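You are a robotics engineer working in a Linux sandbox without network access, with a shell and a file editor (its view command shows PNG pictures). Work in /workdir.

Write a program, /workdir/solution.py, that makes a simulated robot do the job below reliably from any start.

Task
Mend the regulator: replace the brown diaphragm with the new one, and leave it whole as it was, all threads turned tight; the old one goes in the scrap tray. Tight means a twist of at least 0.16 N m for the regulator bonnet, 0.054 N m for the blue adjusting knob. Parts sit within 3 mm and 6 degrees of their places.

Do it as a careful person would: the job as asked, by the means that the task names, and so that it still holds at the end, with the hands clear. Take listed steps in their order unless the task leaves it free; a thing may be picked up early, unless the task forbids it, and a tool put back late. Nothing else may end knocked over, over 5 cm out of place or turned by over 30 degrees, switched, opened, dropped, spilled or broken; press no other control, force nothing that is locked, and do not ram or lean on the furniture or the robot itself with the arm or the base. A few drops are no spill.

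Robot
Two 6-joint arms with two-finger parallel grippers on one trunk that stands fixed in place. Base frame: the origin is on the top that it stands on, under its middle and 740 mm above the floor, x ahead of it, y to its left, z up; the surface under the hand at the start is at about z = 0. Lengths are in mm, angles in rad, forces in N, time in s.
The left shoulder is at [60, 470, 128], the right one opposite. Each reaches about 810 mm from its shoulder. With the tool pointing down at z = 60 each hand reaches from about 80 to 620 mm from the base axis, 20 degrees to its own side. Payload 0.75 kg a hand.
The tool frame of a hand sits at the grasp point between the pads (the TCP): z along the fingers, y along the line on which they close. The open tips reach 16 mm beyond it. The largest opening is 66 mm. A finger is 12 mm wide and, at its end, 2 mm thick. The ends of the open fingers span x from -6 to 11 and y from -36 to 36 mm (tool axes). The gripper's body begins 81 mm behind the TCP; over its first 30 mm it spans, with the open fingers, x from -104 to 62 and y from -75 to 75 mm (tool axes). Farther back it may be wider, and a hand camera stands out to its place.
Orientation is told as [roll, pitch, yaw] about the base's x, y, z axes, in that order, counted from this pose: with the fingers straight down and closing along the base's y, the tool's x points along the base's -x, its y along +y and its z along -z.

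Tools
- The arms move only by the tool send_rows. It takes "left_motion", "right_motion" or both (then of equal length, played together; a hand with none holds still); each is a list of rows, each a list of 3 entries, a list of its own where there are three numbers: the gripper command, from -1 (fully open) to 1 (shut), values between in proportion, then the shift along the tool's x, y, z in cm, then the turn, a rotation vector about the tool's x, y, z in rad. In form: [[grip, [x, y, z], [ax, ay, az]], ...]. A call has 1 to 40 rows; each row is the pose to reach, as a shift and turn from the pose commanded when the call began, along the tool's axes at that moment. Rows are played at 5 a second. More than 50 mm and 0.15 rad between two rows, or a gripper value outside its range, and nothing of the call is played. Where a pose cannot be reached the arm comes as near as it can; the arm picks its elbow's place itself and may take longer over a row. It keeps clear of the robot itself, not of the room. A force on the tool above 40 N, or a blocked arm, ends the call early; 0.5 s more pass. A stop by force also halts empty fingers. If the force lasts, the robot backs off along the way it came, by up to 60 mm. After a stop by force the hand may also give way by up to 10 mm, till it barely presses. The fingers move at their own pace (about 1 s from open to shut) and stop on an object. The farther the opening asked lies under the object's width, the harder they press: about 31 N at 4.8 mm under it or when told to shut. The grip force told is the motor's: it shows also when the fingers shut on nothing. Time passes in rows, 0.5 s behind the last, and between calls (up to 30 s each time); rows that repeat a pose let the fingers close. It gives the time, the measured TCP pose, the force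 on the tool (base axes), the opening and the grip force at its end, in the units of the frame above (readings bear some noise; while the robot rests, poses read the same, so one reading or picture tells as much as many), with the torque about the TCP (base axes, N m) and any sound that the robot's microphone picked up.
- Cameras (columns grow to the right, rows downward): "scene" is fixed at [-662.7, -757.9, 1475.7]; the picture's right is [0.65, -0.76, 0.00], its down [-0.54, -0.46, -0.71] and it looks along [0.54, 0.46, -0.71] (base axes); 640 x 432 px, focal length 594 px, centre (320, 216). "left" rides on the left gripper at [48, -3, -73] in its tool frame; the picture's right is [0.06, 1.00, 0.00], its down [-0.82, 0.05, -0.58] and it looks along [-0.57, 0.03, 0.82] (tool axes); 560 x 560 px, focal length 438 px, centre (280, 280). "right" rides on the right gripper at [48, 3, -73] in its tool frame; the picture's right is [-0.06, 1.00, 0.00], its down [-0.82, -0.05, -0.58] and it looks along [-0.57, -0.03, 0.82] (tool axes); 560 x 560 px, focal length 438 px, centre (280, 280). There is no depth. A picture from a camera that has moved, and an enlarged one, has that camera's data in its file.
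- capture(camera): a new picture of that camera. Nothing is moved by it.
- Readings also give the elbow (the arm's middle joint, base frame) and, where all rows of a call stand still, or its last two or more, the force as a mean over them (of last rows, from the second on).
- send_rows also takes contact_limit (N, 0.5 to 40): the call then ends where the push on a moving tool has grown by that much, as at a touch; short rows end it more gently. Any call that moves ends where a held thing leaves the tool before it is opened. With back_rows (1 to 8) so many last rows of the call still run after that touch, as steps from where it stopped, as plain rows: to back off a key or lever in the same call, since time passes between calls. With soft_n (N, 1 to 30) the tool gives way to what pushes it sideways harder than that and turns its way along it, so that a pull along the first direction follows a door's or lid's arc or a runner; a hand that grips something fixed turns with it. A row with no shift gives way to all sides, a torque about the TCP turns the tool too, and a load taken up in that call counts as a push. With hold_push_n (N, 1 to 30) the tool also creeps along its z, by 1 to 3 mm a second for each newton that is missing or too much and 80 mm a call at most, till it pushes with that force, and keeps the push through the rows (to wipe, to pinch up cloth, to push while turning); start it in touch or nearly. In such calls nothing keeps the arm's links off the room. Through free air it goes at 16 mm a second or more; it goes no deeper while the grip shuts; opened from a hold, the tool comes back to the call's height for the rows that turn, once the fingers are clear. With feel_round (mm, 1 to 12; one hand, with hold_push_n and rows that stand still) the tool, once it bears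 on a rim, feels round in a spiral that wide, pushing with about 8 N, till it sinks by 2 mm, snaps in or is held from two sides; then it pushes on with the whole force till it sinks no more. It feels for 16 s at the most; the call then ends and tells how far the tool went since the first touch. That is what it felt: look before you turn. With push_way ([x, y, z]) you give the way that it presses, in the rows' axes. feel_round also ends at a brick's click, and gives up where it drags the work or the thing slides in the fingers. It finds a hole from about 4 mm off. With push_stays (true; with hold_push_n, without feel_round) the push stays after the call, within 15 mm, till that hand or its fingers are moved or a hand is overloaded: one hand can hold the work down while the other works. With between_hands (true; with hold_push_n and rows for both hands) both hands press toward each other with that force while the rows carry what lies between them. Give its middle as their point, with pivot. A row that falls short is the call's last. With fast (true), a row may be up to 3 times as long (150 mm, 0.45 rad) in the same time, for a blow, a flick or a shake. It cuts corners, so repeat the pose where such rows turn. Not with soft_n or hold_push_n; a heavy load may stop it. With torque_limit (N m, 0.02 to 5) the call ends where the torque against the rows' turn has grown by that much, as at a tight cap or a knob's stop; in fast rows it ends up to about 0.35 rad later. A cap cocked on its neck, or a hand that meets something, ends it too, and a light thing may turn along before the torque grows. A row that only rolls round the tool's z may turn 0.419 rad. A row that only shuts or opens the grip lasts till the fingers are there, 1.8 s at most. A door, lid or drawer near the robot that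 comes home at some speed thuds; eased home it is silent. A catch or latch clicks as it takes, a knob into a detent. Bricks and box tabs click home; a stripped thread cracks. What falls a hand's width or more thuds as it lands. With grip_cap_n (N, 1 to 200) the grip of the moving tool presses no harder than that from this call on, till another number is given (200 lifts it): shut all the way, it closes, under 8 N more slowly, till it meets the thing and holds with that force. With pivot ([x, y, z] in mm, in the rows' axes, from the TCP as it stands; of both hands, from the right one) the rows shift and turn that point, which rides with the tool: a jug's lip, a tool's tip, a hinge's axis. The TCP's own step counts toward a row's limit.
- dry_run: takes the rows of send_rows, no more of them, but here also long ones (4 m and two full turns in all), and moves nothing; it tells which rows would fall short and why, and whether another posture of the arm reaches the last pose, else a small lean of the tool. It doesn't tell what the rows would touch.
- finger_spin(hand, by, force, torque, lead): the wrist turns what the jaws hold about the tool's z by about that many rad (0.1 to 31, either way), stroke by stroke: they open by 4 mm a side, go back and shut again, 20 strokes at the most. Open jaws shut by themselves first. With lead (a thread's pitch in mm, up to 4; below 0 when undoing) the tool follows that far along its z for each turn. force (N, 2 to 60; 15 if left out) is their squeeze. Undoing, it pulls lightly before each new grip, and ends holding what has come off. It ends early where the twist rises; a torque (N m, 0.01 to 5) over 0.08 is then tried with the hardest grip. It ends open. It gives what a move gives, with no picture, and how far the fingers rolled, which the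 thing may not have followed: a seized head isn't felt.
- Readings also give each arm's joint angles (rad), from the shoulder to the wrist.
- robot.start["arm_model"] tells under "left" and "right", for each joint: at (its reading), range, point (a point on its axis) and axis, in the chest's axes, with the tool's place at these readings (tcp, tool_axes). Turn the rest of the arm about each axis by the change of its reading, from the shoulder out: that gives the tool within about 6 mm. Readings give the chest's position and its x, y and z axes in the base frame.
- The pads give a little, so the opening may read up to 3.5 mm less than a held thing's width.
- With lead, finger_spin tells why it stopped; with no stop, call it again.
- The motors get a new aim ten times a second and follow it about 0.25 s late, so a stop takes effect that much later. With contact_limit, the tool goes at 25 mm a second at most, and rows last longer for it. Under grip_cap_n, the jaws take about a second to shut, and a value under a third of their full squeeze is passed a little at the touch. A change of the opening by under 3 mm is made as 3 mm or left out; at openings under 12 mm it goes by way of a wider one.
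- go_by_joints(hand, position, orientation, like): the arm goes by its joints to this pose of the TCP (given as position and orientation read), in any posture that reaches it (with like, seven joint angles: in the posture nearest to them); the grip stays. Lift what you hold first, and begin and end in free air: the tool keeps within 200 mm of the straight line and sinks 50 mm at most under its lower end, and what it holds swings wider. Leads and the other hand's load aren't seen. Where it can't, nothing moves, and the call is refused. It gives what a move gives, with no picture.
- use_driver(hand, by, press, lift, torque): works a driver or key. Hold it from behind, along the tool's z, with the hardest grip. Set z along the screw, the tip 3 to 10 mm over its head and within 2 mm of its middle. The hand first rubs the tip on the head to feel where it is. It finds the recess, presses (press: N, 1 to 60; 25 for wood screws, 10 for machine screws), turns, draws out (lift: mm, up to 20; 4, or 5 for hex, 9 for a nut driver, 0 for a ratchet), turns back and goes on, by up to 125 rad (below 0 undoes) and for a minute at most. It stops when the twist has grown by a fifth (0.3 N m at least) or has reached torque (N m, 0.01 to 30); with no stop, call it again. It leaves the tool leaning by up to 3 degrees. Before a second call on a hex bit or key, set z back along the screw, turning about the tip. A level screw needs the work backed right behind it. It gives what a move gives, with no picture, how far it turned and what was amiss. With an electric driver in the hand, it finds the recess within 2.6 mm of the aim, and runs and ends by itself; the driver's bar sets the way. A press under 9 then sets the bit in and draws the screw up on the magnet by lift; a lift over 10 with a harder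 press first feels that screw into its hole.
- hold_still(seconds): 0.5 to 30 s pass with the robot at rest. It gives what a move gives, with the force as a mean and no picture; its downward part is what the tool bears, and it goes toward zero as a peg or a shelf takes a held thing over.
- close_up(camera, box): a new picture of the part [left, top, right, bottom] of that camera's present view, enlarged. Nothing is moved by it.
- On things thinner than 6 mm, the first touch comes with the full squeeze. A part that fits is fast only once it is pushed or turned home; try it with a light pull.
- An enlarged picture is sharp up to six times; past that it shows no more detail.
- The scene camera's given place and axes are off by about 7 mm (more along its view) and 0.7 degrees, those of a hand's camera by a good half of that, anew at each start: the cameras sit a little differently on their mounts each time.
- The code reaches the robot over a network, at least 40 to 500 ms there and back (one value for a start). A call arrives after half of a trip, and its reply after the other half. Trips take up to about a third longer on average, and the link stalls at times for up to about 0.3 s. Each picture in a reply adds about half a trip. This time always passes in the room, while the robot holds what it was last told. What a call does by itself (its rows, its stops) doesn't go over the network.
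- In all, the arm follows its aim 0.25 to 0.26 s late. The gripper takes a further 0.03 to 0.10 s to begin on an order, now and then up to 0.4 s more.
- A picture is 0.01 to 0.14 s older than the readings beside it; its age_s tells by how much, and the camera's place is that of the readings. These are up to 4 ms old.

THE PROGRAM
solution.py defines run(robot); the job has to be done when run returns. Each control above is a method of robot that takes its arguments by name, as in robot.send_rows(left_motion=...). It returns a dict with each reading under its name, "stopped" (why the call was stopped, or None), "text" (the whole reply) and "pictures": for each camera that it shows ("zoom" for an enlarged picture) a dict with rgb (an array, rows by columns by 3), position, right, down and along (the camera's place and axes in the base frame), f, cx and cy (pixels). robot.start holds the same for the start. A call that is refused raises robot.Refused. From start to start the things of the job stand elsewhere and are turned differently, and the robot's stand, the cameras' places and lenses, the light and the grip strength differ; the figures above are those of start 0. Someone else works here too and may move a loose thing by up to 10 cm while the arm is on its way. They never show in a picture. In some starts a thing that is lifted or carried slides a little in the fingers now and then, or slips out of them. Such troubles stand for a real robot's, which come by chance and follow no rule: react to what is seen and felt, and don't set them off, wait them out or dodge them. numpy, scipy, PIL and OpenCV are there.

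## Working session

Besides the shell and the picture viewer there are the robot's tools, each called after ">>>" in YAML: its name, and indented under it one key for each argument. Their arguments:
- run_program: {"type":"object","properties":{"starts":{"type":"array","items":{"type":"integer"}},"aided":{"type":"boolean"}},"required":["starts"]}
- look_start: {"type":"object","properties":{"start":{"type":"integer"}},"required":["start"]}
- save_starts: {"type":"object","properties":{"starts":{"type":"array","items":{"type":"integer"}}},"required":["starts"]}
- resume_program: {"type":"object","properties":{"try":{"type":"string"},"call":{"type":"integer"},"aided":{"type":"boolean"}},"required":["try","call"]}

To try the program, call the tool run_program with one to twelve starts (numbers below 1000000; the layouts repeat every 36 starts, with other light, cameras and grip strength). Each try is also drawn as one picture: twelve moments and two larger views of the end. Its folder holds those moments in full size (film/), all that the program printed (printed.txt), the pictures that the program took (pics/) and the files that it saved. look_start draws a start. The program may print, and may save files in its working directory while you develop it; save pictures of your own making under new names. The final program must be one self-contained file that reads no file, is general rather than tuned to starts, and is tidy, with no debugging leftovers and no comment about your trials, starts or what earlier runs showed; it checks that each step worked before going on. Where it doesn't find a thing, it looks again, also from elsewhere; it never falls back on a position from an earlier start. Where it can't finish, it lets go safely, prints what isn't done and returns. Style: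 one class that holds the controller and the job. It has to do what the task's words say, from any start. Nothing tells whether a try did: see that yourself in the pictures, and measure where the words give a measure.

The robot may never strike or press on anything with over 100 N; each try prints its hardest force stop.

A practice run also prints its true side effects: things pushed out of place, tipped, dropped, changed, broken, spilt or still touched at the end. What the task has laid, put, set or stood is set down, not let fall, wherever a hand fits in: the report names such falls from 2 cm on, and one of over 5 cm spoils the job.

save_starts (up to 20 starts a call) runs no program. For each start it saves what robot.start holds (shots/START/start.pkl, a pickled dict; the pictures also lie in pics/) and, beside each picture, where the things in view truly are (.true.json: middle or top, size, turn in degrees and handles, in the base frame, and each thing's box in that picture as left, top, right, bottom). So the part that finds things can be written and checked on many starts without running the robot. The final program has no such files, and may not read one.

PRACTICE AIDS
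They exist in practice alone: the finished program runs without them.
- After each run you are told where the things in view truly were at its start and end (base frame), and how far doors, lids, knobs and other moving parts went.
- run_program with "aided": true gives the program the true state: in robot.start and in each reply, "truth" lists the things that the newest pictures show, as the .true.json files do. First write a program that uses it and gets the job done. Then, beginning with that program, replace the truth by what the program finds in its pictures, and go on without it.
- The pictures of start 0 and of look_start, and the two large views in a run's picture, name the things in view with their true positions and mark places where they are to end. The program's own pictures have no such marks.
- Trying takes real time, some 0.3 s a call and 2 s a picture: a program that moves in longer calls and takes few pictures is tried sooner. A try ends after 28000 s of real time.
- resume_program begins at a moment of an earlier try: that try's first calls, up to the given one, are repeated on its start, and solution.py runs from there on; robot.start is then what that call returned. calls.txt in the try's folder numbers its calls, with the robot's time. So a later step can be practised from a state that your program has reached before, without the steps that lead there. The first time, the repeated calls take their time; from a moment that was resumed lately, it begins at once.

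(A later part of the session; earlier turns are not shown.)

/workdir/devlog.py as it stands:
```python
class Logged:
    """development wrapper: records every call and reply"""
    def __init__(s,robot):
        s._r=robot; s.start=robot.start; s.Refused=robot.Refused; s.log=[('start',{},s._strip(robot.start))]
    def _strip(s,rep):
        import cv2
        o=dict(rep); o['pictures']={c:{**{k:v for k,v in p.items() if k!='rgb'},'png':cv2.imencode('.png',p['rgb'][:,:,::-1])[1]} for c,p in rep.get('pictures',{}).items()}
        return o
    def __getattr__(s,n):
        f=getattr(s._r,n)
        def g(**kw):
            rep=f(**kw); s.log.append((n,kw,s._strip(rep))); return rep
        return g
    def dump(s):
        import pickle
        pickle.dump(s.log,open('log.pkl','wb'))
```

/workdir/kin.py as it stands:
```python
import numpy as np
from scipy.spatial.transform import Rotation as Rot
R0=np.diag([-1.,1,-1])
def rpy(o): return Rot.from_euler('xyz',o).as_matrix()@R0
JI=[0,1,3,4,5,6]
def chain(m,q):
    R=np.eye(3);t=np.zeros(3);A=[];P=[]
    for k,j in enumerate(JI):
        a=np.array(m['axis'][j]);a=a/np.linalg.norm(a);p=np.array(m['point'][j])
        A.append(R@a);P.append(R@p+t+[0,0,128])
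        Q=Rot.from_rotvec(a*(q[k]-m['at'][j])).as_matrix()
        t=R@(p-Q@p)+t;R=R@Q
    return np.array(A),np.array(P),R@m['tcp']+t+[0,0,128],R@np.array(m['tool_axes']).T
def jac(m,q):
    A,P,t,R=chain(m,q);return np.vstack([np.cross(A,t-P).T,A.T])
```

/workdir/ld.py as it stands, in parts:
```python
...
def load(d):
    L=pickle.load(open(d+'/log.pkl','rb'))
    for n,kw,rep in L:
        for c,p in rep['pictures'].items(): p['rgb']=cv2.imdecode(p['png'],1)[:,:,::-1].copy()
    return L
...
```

```bash
cd /workdir; cat kin.py devlog.py > lib1.py; cat >> lib1.py <<'E'
np.set_printoptions(suppress=True,precision=2,linewidth=200)
def torpy(R): return Rot.from_matrix(R@R0).as_euler('xyz')
STD=('t:','left_','right_','chest','left joints','right joints')
def extra(rep): return ' | '.join(l for l in rep['text'].split('\n') if not l.startswith(STD))
def ik(m,q,p,R):
    q=q.copy()
    for i in range(30):
        A,P,t,Q=chain(m,q);e=np.r_[p-t,Rot.from_matrix(R@Q.T).as_rotvec()]
        d=np.linalg.solve(np.vstack([np.cross(A,t-P).T,A.T]),e);q+=d/max(1,np.abs(d).max()/.3)
        if np.abs(d).max()<1e-6:break
    return q
class Arm:
    def __init__(s,robot,dq,side='left'):
        s.r=robot; s.side=side; s.last=robot.start; s.m=robot.start.get('arm_model',{}).get(side) or MODEL;s.dq=np.radians(dq)
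        s.grip=1-s.last[side+'_finger_gap']/33 if s.last[side+'_gripper_force']<3 else 1.; s.grip=max(-1,s.grip); s.sync()
    def sync(s): s.cp=s.p;s.cR=s.R
    p=property(lambda s:np.array(s.last[s.side+'_position'],float))
    R=property(lambda s:rpy(s.last[s.side+'_orientation']))
    q=property(lambda s:np.array(s.last[s.side+'_joint angles'])[JI])
    def true(s):
        return chain(s.m,ik(s.m,s.q,s.p,s.R)+s.dq)[2:]
    def toread(s,p,R): return chain(s.m,ik(s.m,s.q,np.array(p,float),R)-s.dq)[2:]
    def show(s,tag=''):
        l=s.last;k=s.side;p,R=s.true()
        print(tag,'t',l['t'],'true',p.round(1),np.degrees(torpy(R)).round(1),'lag',(s.cp-s.p).round(1),'F',l[k+'_wrist_force'],'T',l[k+'_ft_torque'],'gap',l[k+'_finger_gap'],l[k+'_gripper_force'],l['stopped'] or '',extra(l))
    def raw(s,p=None,R=None,grip=None,step=30,astep=0.12,hold=0,**kw):
        p=s.cp if p is None else np.array(p,float); R=s.cR if R is None else R
        if grip is not None: s.grip=grip
        d=s.cR.T@(p-s.cp); w=Rot.from_matrix(s.cR.T@R).as_rotvec()
        n=int(max(1,np.ceil(np.linalg.norm(d)/step),np.ceil(np.linalg.norm(w)/astep)))
        rows=[[s.grip,list(map(float,d*min(1,(i+1)/n)/10)),list(map(float,w*min(1,(i+1)/n)))] for i in range(n+hold)]
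        s.last=s.r.send_rows(**{s.side+'_motion':rows},**kw)
        s.cp,s.cR=p,R
        if s.last['stopped']: s.sync()
    def move(s,p,yaw=0,**kw):
        s.tp,s.tR=s.toread(p,rpy([0,0,yaw]));s.raw(s.tp,s.tR,**kw)
    def settle(s,n=4,tol=.5,gain=1,verbose=False):
        for i in range(n):
            e=s.tp-s.p;w=Rot.from_matrix(s.tR@s.R.T).as_rotvec()
            if np.linalg.norm(e)<tol:break
            s.raw(s.cp+e*gain,Rot.from_rotvec(w*gain).as_matrix()@s.cR,hold=1)
            if verbose: s.show('  settle')
    def call(s,name,**kw):
        s.last=getattr(s.r,name)(**kw);s.sync();s.show(name);s.grip=max(-1,1-s.last[s.side+'_finger_gap']/33) if s.last[s.side+'_gripper_force']<3 else 1.
    def look(s):
        r=s.r.capture(camera=s.side);s.tr(r);return r
    def tr(s,r=None):
        for t in (r or s.last).get('truth',[]):
            if any(k in t['name'] for k in('diaph','bonnet','knob','spring','button')) : print('     ',t['name'],t['centre'],t['size'],'yaw',t['yaw'],'tilt',t['tilt'],t['foot_top_z'])
E
python3 -c "
import pickle
print('MODEL=',pickle.load(open('shots/8/start.pkl','rb'))['arm_model']['left'])" >> lib1.py
cat lib1.py > solution.py; cat >> solution.py <<'E'
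def run(robot):
    robot=Logged(robot)
    a=Arm(robot,[1.28,0.13,0.32,-2.77,-0.77,0.53])
    try:
        a.move([300,270,200]);a.show()
        for i in range(3):
            a.last=robot.hold_still(seconds=1);a.show('hold')
        a.settle(6,.2,verbose=True)
        a.move([300,270,175]);a.show(); a.settle(6,.2,verbose=True)
        a.move([302,270,175]);a.show(); a.settle(6,.2,verbose=True)
        a.move([300,272,175]);a.show(); a.settle(6,.2,verbose=True)
        a.move([300,270,143],step=10);a.show(); a.settle(4,.4,verbose=True)
        a.look()
        a.call('finger_spin',hand='left',by=-6.28,lead=-1.5)
        a.look()
        a.call('finger_spin',hand='left',by=-6.28,lead=-1.5)
        a.look()
        a.call('finger_spin',hand='left',by=-31,lead=-1.5)
        a.look()
    finally: robot.dump()
E
```

```text
(no output)
```

>>> run_program:
  starts: [8]
  aided: true

```text
start 8: the program ran to its end; ended at 268 s after 43 calls; force stops 0; side effects: none; picture: runs/006_start8/film.png
truly, at the start (base frame, mm): new diaphragm middle [332.0, 93.0, 9.0], turned -124.0 degrees; regulator bonnet middle [300.0, 270.0, 84.0], turned -90.0 degrees; blue adjusting knob middle [300.0, 270.0, 129.0], turned -90.0 degrees; scrap tray top [214.0, 51.0, 4.0], turned -91.0 degrees; leaflet middle [545.0, 211.0, 133.0], turned -101.0 degrees; red hose plug middle [418.0, -410.0, 9.0], turned -90.0 degrees; red hose middle [325.0, -337.0, 5.0]; red hose plug middle [418.0, -265.0, 9.0], turned -90.0 degrees; scrap tray middle [214.0, 51.0, 15.0], turned -91.0 degrees; blue hose plug middle [418.0, -205.0, 9.0], turned -90.0 degrees; hose chart middle [680.0, -500.0, 148.0], turned -90.0 degrees
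truly, at the end (base frame, mm): new diaphragm middle [332.0, 93.0, 9.0], turned -124.0 degrees; regulator bonnet middle [300.0, 270.0, 84.0], turned -90.0 degrees; blue adjusting knob middle [300.0, 270.0, 133.0], turned 157.0 degrees; scrap tray top [214.0, 51.0, 4.0], turned -91.0 degrees; leaflet middle [545.0, 211.0, 133.0], turned -101.0 degrees; scrap tray middle [214.0, 51.0, 15.0], turned -91.0 degrees; red hose plug middle [418.0, -410.0, 9.0], turned -90.0 degrees; red hose middle [325.0, -337.0, 5.0]; red hose plug middle [418.0, -265.0, 9.0], turned -90.0 degrees; blue hose plug middle [418.0, -205.0, 9.0], turned -90.0 degrees; hose chart middle [680.0, -500.0, 148.0], turned -90.0 degrees
2] F [1.0, -0.4, -2.3] T [-0.21, -0.21, 0.01] gap 65.9 0.1  
  settle t 38.4 true [299.3 272.4 175.7] [-0.  -0.2 -0. ] lag [0.8 0.4 0.5] F [0.3, -1.0, -1.7] T [-0.07, -0.01, 0.01] gap 65.9 0.1  
 t 40.0 true [301.9 270.2 148.4] [-0.4 -0.6 -0. ] lag [-1.9 -0.3 -5.4] F [0.8, -0.7, 5.7] T [0.19, 0.21, -0.04] gap 65.9 0.1  
  settle t 41.2 true [299.7 270.6 142.8] [ 0.2  0.2 -0.1] lag [-1.5 -0.9 -5.1] F [1.3, -0.4, 5.9] T [0.21, 0.23, -0.03] gap 65.9 0.1  
  settle t 42.3 true [300.2 270.4 140.8] [ 0.2  0.2 -0. ] lag [-1.7 -1.2 -2.9] F [1.8, -0.9, 3.7] T [0.18, 0.24, -0.03] gap 65.9 0.2  
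  settle t 43.5 true [299.7 269.6 140.4] [ 0.1  0.2 -0. ] lag [-1.5 -0.8 -0.3] F [1.7, -0.6, -1.1] T [-0.23, -0.18, 0.01] gap 65.9 0.0  
  settle t 44.7 true [299.4 269.8 140.5] [0.2 0.2 0.5] lag [-0.8 -0.6  2.2] F [1.1, -2.0, -2.7] T [-0.24, -0.16, 0.02] gap 65.9 0.0  
      new diaphragm [332.0, 93.0, 9.0] [44.0, 44.0, 18.0] yaw -124.0 tilt 0 [0.0, 18.0]
      regulator bonnet [300.0, 270.0, 84.0] [59.0, 59.0, 64.0] yaw -90.0 tilt 0 [52.0, 116.0]
      blue adjusting knob [300.0, 270.0, 129.0] [42.0, 42.0, 40.0] yaw -90.0 tilt 0 [109.0, 149.0]
finger_spin t 118.4 true [300.2 269.2 131.3] [  0.7  -0.4 118.7] lag [0. 0. 0.] F [1.8, -0.4, -0.3] T [-0.04, 0.07, 0.01] gap 65.6 0.0  fingers rolled: -5.096 | strokes: 5
      new diaphragm [332.0, 93.0, 9.0] [44.0, 44.0, 18.0] yaw -124.0 tilt 0 [0.0, 18.0]
      regulator bonnet [300.0, 270.0, 84.0] [59.0, 59.0, 64.0] yaw -90.0 tilt 0 [52.0, 116.0]
      blue adjusting knob [300.0, 270.0, 130.0] [42.0, 42.0, 40.0] yaw -158.0 tilt 0 [110.0, 150.0]
finger_spin t 193.8 true [299.  271.8 132.7] [  1.4  -0.7 126.3] lag [0. 0. 0.] F [2.3, -1.4, 2.3] T [0.15, 0.26, 0.0] gap 57.9 0.1  fingers rolled: -5.725 | strokes: 6
      new diaphragm [332.0, 93.0, 9.0] [44.0, 44.0, 18.0] yaw -124.0 tilt 0 [0.0, 18.0]
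      regulator bonnet [300.0, 270.0, 84.0] [59.0, 59.0, 64.0] yaw -90.0 tilt 0 [52.0, 116.0]
      blue adjusting knob [300.0, 270.0, 131.0] [42.0, 42.0, 40.0] yaw 168.0 tilt 0 [111.0, 151.0]
finger_spin t 267.1 true [300.3 270.7 121.3] [  2.1  -1.5 137.8] lag [0. 0. 0.] F [2.3, -1.3, 2.0] T [0.11, 0.27, -0.01] gap 65.9 0.0  fingers rolled: -6.126 | strokes: 4
      new diaphragm [332.0, 93.0, 9.0] [44.0, 44.0, 18.0] yaw -124.0 tilt 0 [0.0, 18.0]
      regulator bonnet [300.0, 270.0, 84.0] [59.0, 59.0, 64.0] yaw -90.0 tilt 0 [52.0, 116.0]
      blue adjusting knob [300.0, 270.0, 133.0] [42.0, 42.0, 40.0] yaw 157.0 tilt 0 [113.0, 153.0]
```

```bash
cd /workdir; cat $(ls -d runs/* | tail -1)/printed.txt | cut -c1-330
```

```text
 t 1.7 true [301.3 272.8 202.5] [-0.2 -0.8 -0.1] lag [-1.3 -2.9 -2.4] F [0.6, -1.0, 4.6] T [0.2, 0.15, -0.01] gap 65.9 0.0  
hold t 3.5 true [301.4 272.7 201.5] [-0.2 -0.8 -0.1] lag [-1.4 -2.8 -1.4] F [0.9, -1.0, 4.7] T [0.27, 0.15, -0.03] gap 65.9 0.0  
hold t 5.3 true [301.2 272.9 201.2] [-0.2 -0.7 -0.1] lag [-1.2 -2.9 -1.1] F [0.7, 0.0, 4.7] T [0.24, 0.15, -0.04] gap 65.9 0.1  
hold t 7.1 true [300.9 273.  200.8] [-0.1 -0.7 -0.1] lag [-0.9 -3.  -0.7] F [-0.7, 0.2, 4.1] T [0.22, 0.15, -0.06] gap 65.9 0.1  
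  settle t 8.3 true [299.  271.1 196.9] [ 0.5  0.7 -0.1] lag [ 0.2 -4.   2.4] F [-6.5, 5.7, -5.0] T [-0.06, -0.27, -0.03] gap 65.9 0.0  
  settle t 9.5 true [299.  269.3 198.6] [0.2 0.5 0.4] lag [ 1.2 -3.3  3.7] F [-1.9, 2.8, -4.5] T [-0.16, -0.02, 0.01] gap 65.9 0.0  
  settle t 10.7 true [299.2 268.7 198.9] [0.2 0.3 0.3] lag [ 2.  -2.   4.8] F [-1.4, 2.7, -4.5] T [0.14, 0.31, 0.04] gap 65.9 0.0  
  settle t 11.9 true [301.1 267.9 200. ] [-0.2 -0.4 -0.2] lag [0.8 0.  4.8] F [5.7, -6.0, 1.0] T [0.16, 0.32, 0.04] gap 65.9 0.1  
  settle t 13.0 true [300.  269.4 200.2] [ 0.2  0.  -0.2] lag [0.9 0.6 4.6] F [2.3, -2.0, -3.2] T [-0.19, -0.18, 0.02] gap 65.9 0.1  
  settle t 14.2 true [300.6 269.9 200.2] [ 0.2  0.  -0.2] lag [0.3 0.6 4.5] F [4.3, -3.5, -1.8] T [-0.09, -0.02, 0.05] gap 65.9 0.0  
 t 15.2 true [300.7 269.7 179.7] [-0.4 -0.6 -0.3] lag [-0.6  0.3 -4.7] F [1.5, -0.7, 4.2] T [0.1, 0.19, -0.02] gap 65.9 0.0  
  settle t 16.4 true [300.  270.1 173.3] [ 0.2  0.  -0. ] lag [-0.7  0.2 -3. ] F [1.7, -0.9, 4.3] T [0.23, 0.19, -0.06] gap 65.9 0.1  
  settle t 17.6 true [299.9 270.2 172.9] [ 0.2  0.1 -0. ] lag [-0.6  0.  -1. ] F [-1.6, 1.8, -0.9] T [-0.13, -0.25, -0.02] gap 65.9 0.1  
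  settle t 18.7 true [299.  270.8 172.9] [0.4 0.4 0.1] lag [ 0.4 -0.8  1.1] F [-3.3, 3.3, -2.4] T [-0.12, -0.24, 0.01] gap 65.9 0.0  
  settle t 19.9 true [299.1 270.6 173.1] [0.2 0.5 0.1] lag [ 1.2 -1.3  3. ] F [0.7, -1.0, -1.5] T [0.12, 0.23, -0.01] gap 65.9 0.1  
  settle t 21.0 true [299.5 270.7 173.2] [0.2 0.3 0.2] lag [ 1.7 -2.   4.8] F [-1.7, 2.3, -6.2] T [-0.05, 0.07, -0.01] gap 65.9 0.1  
  settle t 22.2 true [300.3 270.4 174.1] [0.1 0.3 0.1] lag [ 1.4 -2.4  5.7] F [-0.6, -0.4, -6.2] T [-0.16, 0.01, 0.03] gap 65.9 0.1  
 t 23.2 true [301.  270.9 174.7] [0.1 0.1 0.1] lag [ 1.  -0.9  0.3] F [-3.1, 1.6, -1.6] T [-0.02, 0.05, 0.05] gap 65.9 0.1  
  settle t 24.4 true [302.3 270.1 175.2] [0.  0.  0.2] lag [ 0.7 -1.   0.1] F [-7.8, 5.2, -5.1] T [-0.24, -0.16, 0.04] gap 65.9 0.1  
  settle t 25.5 true [302.5 270.  175.4] [-0.1 -0.1 -0.4] lag [ 0.2 -0.9 -0.3] F [-3.3, 2.5, -1.7] T [0.0, 0.04, 0.01] gap 65.9 0.1  
  settle t 26.8 true [302.7 269.8 175.4] [-0.1 -0.1 -0. ] lag [-0.5 -0.7 -0.8] F [0.9, 0.0, 1.6] T [0.12, 0.26, -0.02] gap 65.9 0.0  
  settle t 27.9 true [302.7 269.8 175.3] [-0.1 -0.1 -0. ] lag [-1.2 -0.5 -1.1] F [2.7, -1.8, 2.7] T [0.12, 0.29, -0.01] gap 65.9 0.1  
  settle t 29.1 true [302.5 269.9 175.3] [-0.1 -0.1 -0. ] lag [-1.7 -0.4 -1.4] F [-1.1, 1.4, -1.5] T [-0.22, -0.25, -0.03] gap 65.9 0.0  
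  settle t 30.3 true [302.4 269.8 175.3] [-0.1 -0.1 -0. ] lag [-2.1 -0.2 -1.7] F [0.9, -0.5, -0.2] T [-0.21, -0.14, -0.01] gap 65.9 0.0  
 t 31.2 true [302.  270.2 175.2] [ 0.  0. -0.] lag [-2.   1.8 -0.2] F [2.9, -2.9, -0.4] T [-0.18, -0.23, 0.02] gap 65.9 0.0  
  settle t 32.4 true [299.7 271.9 173.1] [ 0.3  0.3 -0. ] lag [-1.8  1.8  1.7] F [9.3, -6.4, 3.7] T [0.14, 0.31, -0.05] gap 65.9 0.1  
  settle t 33.6 true [299.7 272.2 173.8] [ 0.2  0.2 -0. ] lag [-1.5  1.6  2.8] F [6.0, -4.9, -1.3] T [-0.1, 0.02, 0.01] gap 65.9 0.0  
  settle t 34.8 true [299.7 272.1 175.5] [-0.1 -0.2 -0. ] lag [-1.2  1.5  2.3] F [7.5, -5.9, 1.6] T [0.11, 0.32, 0.01] gap 65.9 0.1  
  settle t 36.0 true [299.6 272.2 175.5] [-0.1 -0.2 -0. ] lag [-0.7  1.2  1.8] F [6.8, -4.9, 2.1] T [0.11, 0.27, -0.02] gap 65.9 0.2  
  settle t 37.1 true [299.3 272.4 175.6] [-0.  -0.1 -0. ] lag [0.  0.8 1.2] F [1.0, -0.4, -2.3] T [-0.21, -0.21, 0.01] gap 65.9 0.1  
  settle t 38.4 true [299.3 272.4 175.7] [-0.  -0.2 -0. ] lag [0.8 0.4 0.5] F [0.3, -1.0, -1.7] T [-0.07, -0.01, 0.01] gap 65.9 0.1  
 t 40.0 true [301.9 270.2 148.4] [-0.4 -0.6 -0. ] lag [-1.9 -0.3 -5.4] F [0.8, -0.7, 5.7] T [0.19, 0.21, -0.04] gap 65.9 0.1  
  settle t 41.2 true [299.7 270.6 142.8] [ 0.2  0.2 -0.1] lag [-1.5 -0.9 -5.1] F [1.3, -0.4, 5.9] T [0.21, 0.23, -0.03] gap 65.9 0.1  
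  settle t 42.3 true [300.2 270.4 140.8] [ 0.2  0.2 -0. ] lag [-1.7 -1.2 -2.9] F [1.8, -0.9, 3.7] T [0.18, 0.24, -0.03] gap 65.9 0.2  
  settle t 43.5 true [299.7 269.6 140.4] [ 0.1  0.2 -0. ] lag [-1.5 -0.8 -0.3] F [1.7, -0.6, -1.1] T [-0.23, -0.18, 0.01] gap 65.9 0.0  
  settle t 44.7 true [299.4 269.8 140.5] [0.2 0.2 0.5] lag [-0.8 -0.6  2.2] F [1.1, -2.0, -2.7] T [-0.24, -0.16, 0.02] gap 65.9 0.0  
      new diaphragm [332.0, 93.0, 9.0] [44.0, 44.0, 18.0] yaw -124.0 tilt 0 [0.0, 18.0]
      regulator bonnet [300.0, 270.0, 84.0] [59.0, 59.0, 64.0] yaw -90.0 tilt 0 [52.0, 116.0]
      blue adjusting knob [300.0, 270.0, 129.0] [42.0, 42.0, 40.0] yaw -90.0 tilt 0 [109.0, 149.0]
finger_spin t 118.4 true [300.2 269.2 131.3] [  0.7  -0.4 118.7] lag [0. 0. 0.] F [1.8, -0.4, -0.3] T [-0.04, 0.07, 0.01] gap 65.6 0.0  fingers rolled: -5.096 | strokes: 5
      new diaphragm [332.0, 93.0, 9.0] [44.0, 44.0, 18.0] yaw -124.0 tilt 0 [0.0, 18.0]
      regulator bonnet [300.0, 270.0, 84.0] [59.0, 59.0, 64.0] yaw -90.0 tilt 0 [52.0, 116.0]
      blue adjusting knob [300.0, 270.0, 130.0] [42.0, 42.0, 40.0] yaw -158.0 tilt 0 [110.0, 150.0]
finger_spin t 193.8 true [299.  271.8 132.7] [  1.4  -0.7 126.3] lag [0. 0. 0.] F [2.3, -1.4, 2.3] T [0.15, 0.26, 0.0] gap 57.9 0.1  fingers rolled: -5.725 | strokes: 6
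      new diaphragm [332.0, 93.0, 9.0] [44.0, 44.0, 18.0] yaw -124.0 tilt 0 [0.0, 18.0]
      regulator bonnet [300.0, 270.0, 84.0] [59.0, 59.0, 64.0] yaw -90.0 tilt 0 [52.0, 116.0]
      blue adjusting knob [300.0, 270.0, 131.0] [42.0, 42.0, 40.0] yaw 168.0 tilt 0 [111.0, 151.0]
finger_spin t 267.1 true [300.3 270.7 121.3] [  2.1  -1.5 137.8] lag [0. 0. 0.] F [2.3, -1.3, 2.0] T [0.11, 0.27, -0.01] gap 65.9 0.0  fingers rolled: -6.126 | strokes: 4
      new diaphragm [332.0, 93.0, 9.0] [44.0, 44.0, 18.0] yaw -124.0 tilt 0 [0.0, 18.0]
      regulator bonnet [300.0, 270.0, 84.0] [59.0, 59.0, 64.0] yaw -90.0 tilt 0 [52.0, 116.0]
      blue adjusting knob [300.0, 270.0, 133.0] [42.0, 42.0, 40.0] yaw 157.0 tilt 0 [113.0, 153.0]
```

```bash
cd /workdir; cat lib1.py > solution.py; cat >> solution.py <<'E'
def run(robot):
    robot=Logged(robot)
    a=Arm(robot,[0]*6)
    try:
        c=[t for t in robot.start['truth'] if t['name']=='regulator bonnet'][0]['centre']
        a.move([c[0],c[1],200],hold=3)
        q0=ik(a.m,a.q,a.cp,a.cR)
        def go(d,hold=0):
            p,R=chain(a.m,q0+np.array(d)/1000)[2:];a.raw(p,R,hold=hold)
            print('t %.1f'%a.last['t'],'cmd',np.round(d,0),'got',((ik(a.m,a.q,a.p,a.R)-q0)*1000).round(1),'F',a.last['left_wrist_force'],a.last['left_ft_torque'])
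        s=np.array([1,1,-1,1,1,1.])
        for k in [0,0,3,6,9,12,15,18,15,12,9,6,3,0,-3,-6,-9,-9,-9,-9,30,30,30,30,0,0,0,0]: go(s*k)
        print('dither')
        for amp in(20,10):
          for k in (0,8,-4):
            rows=[]
            for f in (1,-.8,.6,-.45,.3,-.2,.1,0):
                p,R=chain(a.m,q0+s*(k+amp*f)/1000)[2:]
                rows.append([-1,list(a.cR.T@(p-a.cp)/10),list(Rot.from_matrix(a.cR.T@R).as_rotvec())])
            a.last=robot.send_rows(left_motion=rows);a.cp,a.cR=p,R
            print('t %.1f'%a.last['t'],amp,'cmd',s*k,'got',((ik(a.m,a.q,a.p,a.R)-q0)*1000).round(1),'F',a.last['left_wrist_force'])
            go(s*k)
    finally: robot.dump()
E
```

```text
(no output)
```

>>> run_program:
  starts: [8]
  aided: true

```text
start 8: the program ran to its end; ended at 50 s after 41 calls; force stops 0; side effects: none; picture: runs/007_start8/film.png
truly, at the start (base frame, mm): new diaphragm middle [332.0, 93.0, 9.0], turned -124.0 degrees; regulator bonnet middle [300.0, 270.0, 84.0], turned -90.0 degrees; blue adjusting knob middle [300.0, 270.0, 129.0], turned -90.0 degrees; scrap tray top [214.0, 51.0, 4.0], turned -91.0 degrees; leaflet middle [545.0, 211.0, 133.0], turned -101.0 degrees; red hose plug middle [418.0, -410.0, 9.0], turned -90.0 degrees; red hose middle [325.0, -337.0, 5.0]; red hose plug middle [418.0, -265.0, 9.0], turned -90.0 degrees; scrap tray middle [214.0, 51.0, 15.0], turned -91.0 degrees; blue hose plug middle [418.0, -205.0, 9.0], turned -90.0 degrees; hose chart middle [680.0, -500.0, 148.0], turned -90.0 degrees
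truly, at the end (base frame, mm): new diaphragm middle [332.0, 93.0, 9.0], turned -124.0 degrees; regulator bonnet middle [300.0, 270.0, 84.0], turned -90.0 degrees; blue adjusting knob middle [300.0, 270.0, 129.0], turned -90.0 degrees; scrap tray top [214.0, 51.0, 4.0], turned -91.0 degrees; leaflet middle [545.0, 211.0, 133.0], turned -101.0 degrees; scrap tray middle [214.0, 51.0, 15.0], turned -91.0 degrees; red hose plug middle [418.0, -410.0, 9.0], turned -90.0 degrees; red hose middle [325.0, -337.0, 5.0]; red hose plug middle [418.0, -265.0, 9.0], turned -90.0 degrees; blue hose plug middle [418.0, -205.0, 9.0], turned -90.0 degrees; hose chart middle [680.0, -500.0, 148.0], turned -90.0 degrees
  -2.4  -9.7] F [9.8, -6.4, 3.2] [0.18, 0.25, 0.0]
t 21.1 cmd [-9. -9.  9. -9. -9. -9.] got [-11.4   4.5   0.4 -13.8  -2.7  -9.8] F [8.6, -6.4, 4.1] [0.16, 0.24, 0.0]
t 22.1 cmd [-9. -9.  9. -9. -9. -9.] got [-11.5   4.1   1.2 -13.8  -3.1  -9.8] F [7.2, -7.2, 2.5] [0.18, 0.2, -0.03]
t 23.1 cmd [ 30.  30. -30.  30.  30.  30.] got [ 32.8  25.6 -19.   20.2  23.7  28.6] F [-6.9, 6.6, -5.3] [-0.1, -0.29, 0.01]
t 24.1 cmd [ 30.  30. -30.  30.  30.  30.] got [ 33.   26.2 -20.3  20.3  24.3  30.8] F [-6.2, 5.8, -4.8] [-0.12, -0.31, -0.02]
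t 25.0 cmd [ 30.  30. -30.  30.  30.  30.] got [ 32.1  25.7 -20.5  21.8  23.7  29.8] F [-6.6, 5.8, -5.0] [-0.11, -0.27, 0.0]
t 26.0 cmd [ 30.  30. -30.  30.  30.  30.] got [ 33.   26.  -21.8  21.8  24.7  30.7] F [-5.8, 6.5, -5.1] [-0.08, -0.26, -0.02]
t 27.0 cmd [ 0.  0. -0.  0.  0.  0.] got [ 8.3 16.  -9.5  1.8  6.4 10. ] F [9.0, -6.8, 2.8] [0.13, 0.28, 0.03]
t 27.9 cmd [ 0.  0. -0.  0.  0.  0.] got [ 7.2 16.4 -9.5  1.8  6.1  7. ] F [8.2, -8.0, 3.5] [0.13, 0.29, 0.05]
t 28.9 cmd [ 0.  0. -0.  0.  0.  0.] got [ 6.9 16.2 -9.   1.8  5.7  6.7] F [7.3, -7.2, 3.4] [0.09, 0.25, 0.04]
t 29.9 cmd [ 0.  0. -0.  0.  0.  0.] got [ 6.9 15.8 -8.5  1.8  5.7  6.7] F [7.3, -7.0, 2.8] [0.12, 0.27, 0.02]
dither
t 32.2 20 cmd [ 0.  0. -0.  0.  0.  0.] got [ 5.1  7.  -2.6 -5.4  0.2  5.7] F [-0.4, -0.3, -2.2]
t 33.2 cmd [ 0.  0. -0.  0.  0.  0.] got [ 4.9  7.2 -3.2 -5.4  0.5  5.5] F [-0.9, 0.4, -2.8] [-0.22, -0.15, 0.03]
t 35.6 20 cmd [ 8.  8. -8.  8.  8.  8.] got [ 5.7  8.6 -6.3  8.3  9.   4.8] F [1.5, -0.2, -0.2]
t 36.5 cmd [ 8.  8. -8.  8.  8.  8.] got [ 5.9  8.3 -6.   8.3  9.   5. ] F [1.1, -0.1, -0.1] [0.0, -0.05, -0.05]
t 39.0 20 cmd [-4. -4.  4. -4. -4. -4.] got [-4.4 -0.3  7.8 -8.3 -3.2 -1.5] F [-1.1, 0.8, -3.0]
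t 40.0 cmd [-4. -4.  4. -4. -4. -4.] got [-4.4 -0.4  7.2 -8.3 -2.6 -1.5] F [-1.8, 0.8, -3.0] [-0.22, -0.21, -0.01]
t 42.3 10 cmd [ 0.  0. -0.  0.  0.  0.] got [-1.   0.3  5.4 -4.1  0.3  1.5] F [-6.3, 4.9, -5.2]
t 43.3 cmd [ 0.  0. -0.  0.  0.  0.] got [-0.9  0.7  4.4 -4.1  1.   1.6] F [-5.5, 5.2, -4.8] [-0.2, -0.18, -0.03]
t 45.7 10 cmd [ 8.  8. -8.  8.  8.  8.] got [ 9.6  6.4 -3.4  4.   9.3 12.1] F [-0.8, 1.0, -0.3]
t 46.7 cmd [ 8.  8. -8.  8.  8.  8.] got [ 9.6  6.4 -3.4  4.   9.3 12.1] F [-1.2, -0.1, -1.3] [0.06, 0.09, 0.01]
t 49.0 10 cmd [-4. -4.  4. -4. -4. -4.] got [-5.4  6.5  1.2 -5.4 -3.3 -2.7] F [-0.2, -0.2, -3.6]
t 50.0 cmd [-4. -4.  4. -4. -4. -4.] got [-5.4  6.5  0.9 -5.4 -2.9 -2.7] F [0.8, -0.5, -2.8] [-0.22, -0.17, 0.04]
```

```bash
cd /workdir; cat $(ls -d runs/* | tail -1)/printed.txt | cut -c1-330
```

```text
t 3.4 cmd [ 0.  0. -0.  0.  0.  0.] got [-9.5 -7.   0.6 -0.9  0.6 -5.4] F [0.9, -0.1, 5.4] [0.15, 0.24, -0.05]
t 4.4 cmd [ 0.  0. -0.  0.  0.  0.] got [-9.7 -6.6  0.9 -0.2  0.7 -5.7] F [1.0, -0.2, 5.3] [0.14, 0.28, 0.01]
t 5.4 cmd [ 3.  3. -3.  3.  3.  3.] got [-1.5 -6.7  3.3 -1.  -1.   2.6] F [-0.6, 1.4, 2.6] [0.03, 0.13, 0.0]
t 6.3 cmd [ 6.  6. -6.  6.  6.  6.] got [ 4.7 -6.1  2.7 -1.1 -0.9  8.9] F [-0.3, 1.5, 3.1] [0.09, 0.13, -0.02]
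t 7.3 cmd [ 9.  9. -9.  9.  9.  9.] got [5.8 2.1 2.9 7.2 3.4 9. ] F [-4.8, 4.9, -5.1] [-0.11, -0.31, 0.0]
t 8.3 cmd [ 12.  12. -12.  12.  12.  12.] got [7.2 2.4 1.9 7.8 4.9 8.3] F [-4.1, 3.4, -4.3] [-0.12, -0.3, -0.04]
t 9.3 cmd [ 15.  15. -15.  15.  15.  15.] got [13.2  4.3  1.2  6.3  4.9 14.5] F [-6.8, 6.5, -4.6] [-0.15, -0.27, -0.02]
t 10.3 cmd [ 18.  18. -18.  18.  18.  18.] got [13.3 11.4 -4.8 13.8  9.4 12.8] F [-6.7, 7.5, -5.2] [-0.09, -0.27, 0.0]
t 11.3 cmd [ 15.  15. -15.  15.  15.  15.] got [13.1 12.1 -5.9 13.7  9.7 12.6] F [-5.4, 5.0, -4.0] [-0.05, -0.21, 0.03]
t 12.3 cmd [ 12.  12. -12.  12.  12.  12.] got [13.4 12.3 -6.4 13.8 10.1 12.9] F [-1.6, 0.3, -0.3] [-0.07, 0.08, 0.01]
t 13.2 cmd [ 9.  9. -9.  9.  9.  9.] got [ 7.5 12.3 -6.1 13.7  9.8  7. ] F [-0.5, 0.2, -0.6] [-0.05, 0.05, 0.03]
t 14.2 cmd [ 6.  6. -6.  6.  6.  6.] got [ 7.7 11.5 -6.3  5.3  8.8  8.1] F [2.7, -2.1, 1.8] [0.12, 0.27, -0.01]
t 15.2 cmd [ 3.  3. -3.  3.  3.  3.] got [ 5.  11.2 -6.4  4.   7.6  6.5] F [5.1, -4.9, 2.4] [0.14, 0.25, 0.01]
t 16.2 cmd [ 0.  0. -0.  0.  0.  0.] got [ 0.8 12.3 -7.3 -4.   7.3  1.2] F [5.7, -5.2, 2.8] [0.07, 0.32, -0.02]
t 17.2 cmd [-3. -3.  3. -3. -3. -3.] got [-1.5 11.6 -7.1 -4.4  4.4 -1. ] F [8.2, -6.8, 3.5] [0.12, 0.31, 0.01]
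t 18.1 cmd [-6. -6.  6. -6. -6. -6.] got [-5.5 10.  -4.7 -5.7  2.1 -2.9] F [7.1, -7.1, 2.0] [0.09, 0.28, -0.01]
t 19.1 cmd [-9. -9.  9. -9. -9. -9.] got [-11.9   8.9  -2.6  -8.3  -2.1 -10.9] F [8.6, -6.9, 4.1] [0.12, 0.28, 0.01]
t 20.1 cmd [-9. -9.  9. -9. -9. -9.] got [-11.4   4.9  -0.4 -13.8  -2.4  -9.7] F [9.8, -6.4, 3.2] [0.18, 0.25, 0.0]
t 21.1 cmd [-9. -9.  9. -9. -9. -9.] got [-11.4   4.5   0.4 -13.8  -2.7  -9.8] F [8.6, -6.4, 4.1] [0.16, 0.24, 0.0]
t 22.1 cmd [-9. -9.  9. -9. -9. -9.] got [-11.5   4.1   1.2 -13.8  -3.1  -9.8] F [7.2, -7.2, 2.5] [0.18, 0.2, -0.03]
t 23.1 cmd [ 30.  30. -30.  30.  30.  30.] got [ 32.8  25.6 -19.   20.2  23.7  28.6] F [-6.9, 6.6, -5.3] [-0.1, -0.29, 0.01]
t 24.1 cmd [ 30.  30. -30.  30.  30.  30.] got [ 33.   26.2 -20.3  20.3  24.3  30.8] F [-6.2, 5.8, -4.8] [-0.12, -0.31, -0.02]
t 25.0 cmd [ 30.  30. -30.  30.  30.  30.] got [ 32.1  25.7 -20.5  21.8  23.7  29.8] F [-6.6, 5.8, -5.0] [-0.11, -0.27, 0.0]
t 26.0 cmd [ 30.  30. -30.  30.  30.  30.] got [ 33.   26.  -21.8  21.8  24.7  30.7] F [-5.8, 6.5, -5.1] [-0.08, -0.26, -0.02]
t 27.0 cmd [ 0.  0. -0.  0.  0.  0.] got [ 8.3 16.  -9.5  1.8  6.4 10. ] F [9.0, -6.8, 2.8] [0.13, 0.28, 0.03]
t 27.9 cmd [ 0.  0. -0.  0.  0.  0.] got [ 7.2 16.4 -9.5  1.8  6.1  7. ] F [8.2, -8.0, 3.5] [0.13, 0.29, 0.05]
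t 28.9 cmd [ 0.  0. -0.  0.  0.  0.] got [ 6.9 16.2 -9.   1.8  5.7  6.7] F [7.3, -7.2, 3.4] [0.09, 0.25, 0.04]
t 29.9 cmd [ 0.  0. -0.  0.  0.  0.] got [ 6.9 15.8 -8.5  1.8  5.7  6.7] F [7.3, -7.0, 2.8] [0.12, 0.27, 0.02]
dither
t 32.2 20 cmd [ 0.  0. -0.  0.  0.  0.] got [ 5.1  7.  -2.6 -5.4  0.2  5.7] F [-0.4, -0.3, -2.2]
t 33.2 cmd [ 0.  0. -0.  0.  0.  0.] got [ 4.9  7.2 -3.2 -5.4  0.5  5.5] F [-0.9, 0.4, -2.8] [-0.22, -0.15, 0.03]
t 35.6 20 cmd [ 8.  8. -8.  8.  8.  8.] got [ 5.7  8.6 -6.3  8.3  9.   4.8] F [1.5, -0.2, -0.2]
t 36.5 cmd [ 8.  8. -8.  8.  8.  8.] got [ 5.9  8.3 -6.   8.3  9.   5. ] F [1.1, -0.1, -0.1] [0.0, -0.05, -0.05]
t 39.0 20 cmd [-4. -4.  4. -4. -4. -4.] got [-4.4 -0.3  7.8 -8.3 -3.2 -1.5] F [-1.1, 0.8, -3.0]
t 40.0 cmd [-4. -4.  4. -4. -4. -4.] got [-4.4 -0.4  7.2 -8.3 -2.6 -1.5] F [-1.8, 0.8, -3.0] [-0.22, -0.21, -0.01]
t 42.3 10 cmd [ 0.  0. -0.  0.  0.  0.] got [-1.   0.3  5.4 -4.1  0.3  1.5] F [-6.3, 4.9, -5.2]
t 43.3 cmd [ 0.  0. -0.  0.  0.  0.] got [-0.9  0.7  4.4 -4.1  1.   1.6] F [-5.5, 5.2, -4.8] [-0.2, -0.18, -0.03]
t 45.7 10 cmd [ 8.  8. -8.  8.  8.  8.] got [ 9.6  6.4 -3.4  4.   9.3 12.1] F [-0.8, 1.0, -0.3]
t 46.7 cmd [ 8.  8. -8.  8.  8.  8.] got [ 9.6  6.4 -3.4  4.   9.3 12.1] F [-1.2, -0.1, -1.3] [0.06, 0.09, 0.01]
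t 49.0 10 cmd [-4. -4.  4. -4. -4. -4.] got [-5.4  6.5  1.2 -5.4 -3.3 -2.7] F [-0.2, -0.2, -3.6]
t 50.0 cmd [-4. -4.  4. -4. -4. -4.] got [-5.4  6.5  0.9 -5.4 -2.9 -2.7] F [0.8, -0.5, -2.8] [-0.22, -0.17, 0.04]
```

```bash
cd /workdir; cat >> lib1.py <<'E'
def aim(a,p,yaw=0,tol=.7,n=8,ztol=1.5,**kw):
    a.move(p,yaw,hold=1,**kw)
    for i in range(n):
        e=a.tp-a.p;w=Rot.from_matrix(a.tR@a.R.T).as_rotvec()
        if np.hypot(*e[:2])<tol and abs(e[2])<ztol:break
        a.raw(a.cp+e*.8,Rot.from_rotvec(w*.6).as_matrix()@a.cR)
    a.show('aim %d'%i)
def roll(a,ang,dz=0,step=.4,**kw):
    n=int(np.ceil(abs(ang)/step));rows=[[a.grip,[0,0,dz*(i+1)/n/10],[0,0,ang*(i+1)/n]] for i in range(n)]
    q=a.q[5]
    a.last=a.r.send_rows(**{a.side+'_motion':rows},**kw)
    a.cp=a.cp+a.cR[:,2]*dz;a.cR=a.cR@Rot.from_rotvec([0,0,ang]).as_matrix()
    if a.last['stopped']:a.sync()
    a.show('roll %.2f'%(a.q[5]-q))
def grip(a,g,**kw):
    a.grip=g;a.raw(hold=0,**kw);a.show('grip')
def gap(w): return 1-w/33
E
cat lib1.py > solution.py; cat >> solution.py <<'E'
def run(robot):
    robot=Logged(robot)
    a=Arm(robot,[1.28,0.13,0.32,-2.77,-0.77,0.53])
    try:
        a.move([190,270,100+70],0);a.raw(a.cp+[-40,0,-50],rpy([0,-.6,0]))
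        robot.capture(camera='left');robot.close_up(camera='left',box=[140,60,420,340])
        a.move([200,270,200],0)
        aim(a,[300,270,175],-2.4)
        aim(a,[300,270,143],-2.4)
        for k in range(8):
            grip(a,1,grip_cap_n=15)
            roll(a,-4.2,dz=-1.0);a.look()
            grip(a,gap(54))
            roll(a,4.2)
    finally: robot.dump()
E
```

```text
(no output)
```

>>> run_program:
  starts: [8]
  aided: true

```text
start 8: the program ran to its end; ended at 100 s after 59 calls; force stops 0; side effects: none; picture: runs/008_start8/film.png
truly, at the start (base frame, mm): new diaphragm middle [332.0, 93.0, 9.0], turned -124.0 degrees; regulator bonnet middle [300.0, 270.0, 84.0], turned -90.0 degrees; blue adjusting knob middle [300.0, 270.0, 129.0], turned -90.0 degrees; scrap tray top [214.0, 51.0, 4.0], turned -91.0 degrees; leaflet middle [545.0, 211.0, 133.0], turned -101.0 degrees; red hose plug middle [418.0, -410.0, 9.0], turned -90.0 degrees; red hose middle [325.0, -337.0, 5.0]; red hose plug middle [418.0, -265.0, 9.0], turned -90.0 degrees; scrap tray middle [214.0, 51.0, 15.0], turned -91.0 degrees; blue hose plug middle [418.0, -205.0, 9.0], turned -90.0 degrees; hose chart middle [680.0, -500.0, 148.0], turned -90.0 degrees
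truly, at the end (base frame, mm): new diaphragm middle [332.0, 93.0, 9.0], turned -124.0 degrees; regulator bonnet middle [300.0, 270.0, 84.0], turned -90.0 degrees; blue adjusting knob middle [300.0, 270.0, 135.0], turned 32.0 degrees; scrap tray top [214.0, 51.0, 4.0], turned -91.0 degrees; leaflet middle [545.0, 211.0, 133.0], turned -101.0 degrees; scrap tray middle [214.0, 51.0, 15.0], turned -91.0 degrees; red hose plug middle [418.0, -410.0, 9.0], turned -90.0 degrees; red hose middle [325.0, -337.0, 5.0]; red hose plug middle [418.0, -265.0, 9.0], turned -90.0 degrees; blue hose plug middle [418.0, -205.0, 9.0], turned -90.0 degrees; hose chart middle [680.0, -500.0, 148.0], turned -90.0 degrees
1 -137.3] lag [-27.8  -1.1  17.4] F [4.7, -3.3, 0.3] T [0.22, 0.43, 0.03] gap 40.6 14.0  
roll 4.19 t 76.2 true [299.6 271.3 149.8] [ -0.4   0.1 103.1] lag [-28.9  -2.2  17.2] F [1.2, -1.8, 0.2] T [0.04, -0.24, 0.0] gap 40.3 13.7  
      new diaphragm [332.0, 93.0, 9.0] [44.0, 44.0, 18.0] yaw -124.0 tilt 0 [0.0, 18.0]
      regulator bonnet [300.0, 270.0, 84.0] [59.0, 59.0, 64.0] yaw -90.0 tilt 0 [52.0, 116.0]
      blue adjusting knob [300.0, 270.0, 135.0] [42.0, 42.0, 40.0] yaw -89.0 tilt 0 [115.0, 155.0]
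grip t 77.9 true [298.6 270.5 149.9] [ -0.3   0.4 103.3] lag [-27.9  -1.4  17.1] F [3.6, -2.4, -1.3] T [-0.19, -0.11, 0.02] gap 54.4 0.1  
roll -4.19 t 80.8 true [299.3 271.2 149.9] [   0.4    0.1 -136.9] lag [-28.6  -2.1  17.1] F [2.0, -1.4, -0.8] T [0.06, 0.0, -0.03] gap 54.4 0.0  
grip t 82.4 true [299.2 270.9 150. ] [   0.5    0.2 -137.1] lag [-28.5  -1.8  17. ] F [0.4, -0.3, -0.3] T [-0.11, -0.07, 0.02] gap 40.6 13.9  
roll 4.19 t 85.6 true [299.2 270.9 150.2] [ -0.3   0.3 103. ] lag [-28.8  -1.8  17.8] F [2.0, -1.1, -0.4] T [-0.02, 0.08, 0.01] gap 40.6 13.6  
      new diaphragm [332.0, 93.0, 9.0] [44.0, 44.0, 18.0] yaw -124.0 tilt 0 [0.0, 18.0]
      regulator bonnet [300.0, 270.0, 84.0] [59.0, 59.0, 64.0] yaw -90.0 tilt 0 [52.0, 116.0]
      blue adjusting knob [300.0, 270.0, 135.0] [42.0, 42.0, 40.0] yaw 151.0 tilt 0 [115.0, 155.0]
grip t 87.2 true [299.3 270.9 150.3] [ -0.3   0.3 103.1] lag [-28.9  -1.8  17.7] F [0.9, 0.6, -1.2] T [-0.15, -0.09, 0.0] gap 53.8 0.0  
roll -4.19 t 90.2 true [298.4 271.  150.5] [   0.3   -0.  -137. ] lag [-28.   -1.9  17.5] F [1.0, -0.4, -2.0] T [-0.13, -0.13, -0.03] gap 53.8 0.0  
grip t 91.7 true [298.8 270.7 150.9] [   0.4   -0.  -137.3] lag [-28.4  -1.6  17.1] F [3.4, -3.2, 0.1] T [0.0, 0.14, 0.04] gap 40.6 13.8  
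roll 4.20 t 94.9 true [299.5 270.9 151.1] [ -0.4   0.4 103.4] lag [-29.4  -1.8  17.8] F [4.3, -1.8, 0.5] T [-0.02, 0.02, -0.01] gap 40.6 13.6  
      new diaphragm [332.0, 93.0, 9.0] [44.0, 44.0, 18.0] yaw -124.0 tilt 0 [0.0, 18.0]
      regulator bonnet [300.0, 270.0, 84.0] [59.0, 59.0, 64.0] yaw -90.0 tilt 0 [52.0, 116.0]
      blue adjusting knob [300.0, 270.0, 135.0] [42.0, 42.0, 40.0] yaw 32.0 tilt 0 [115.0, 155.0]
grip t 96.5 true [299.2 270.7 151.1] [ -0.4   0.4 103.5] lag [-29.1  -1.6  17.8] F [4.1, -1.9, -0.5] T [-0.12, -0.07, 0.02] gap 53.8 0.0  
roll -4.19 t 99.5 true [298.2 270.9 151.4] [   0.3   -0.  -136.8] lag [-28.1  -1.8  17.5] F [2.9, -3.4, 0.1] T [0.17, 0.25, -0.01] gap 53.8 0.0
```

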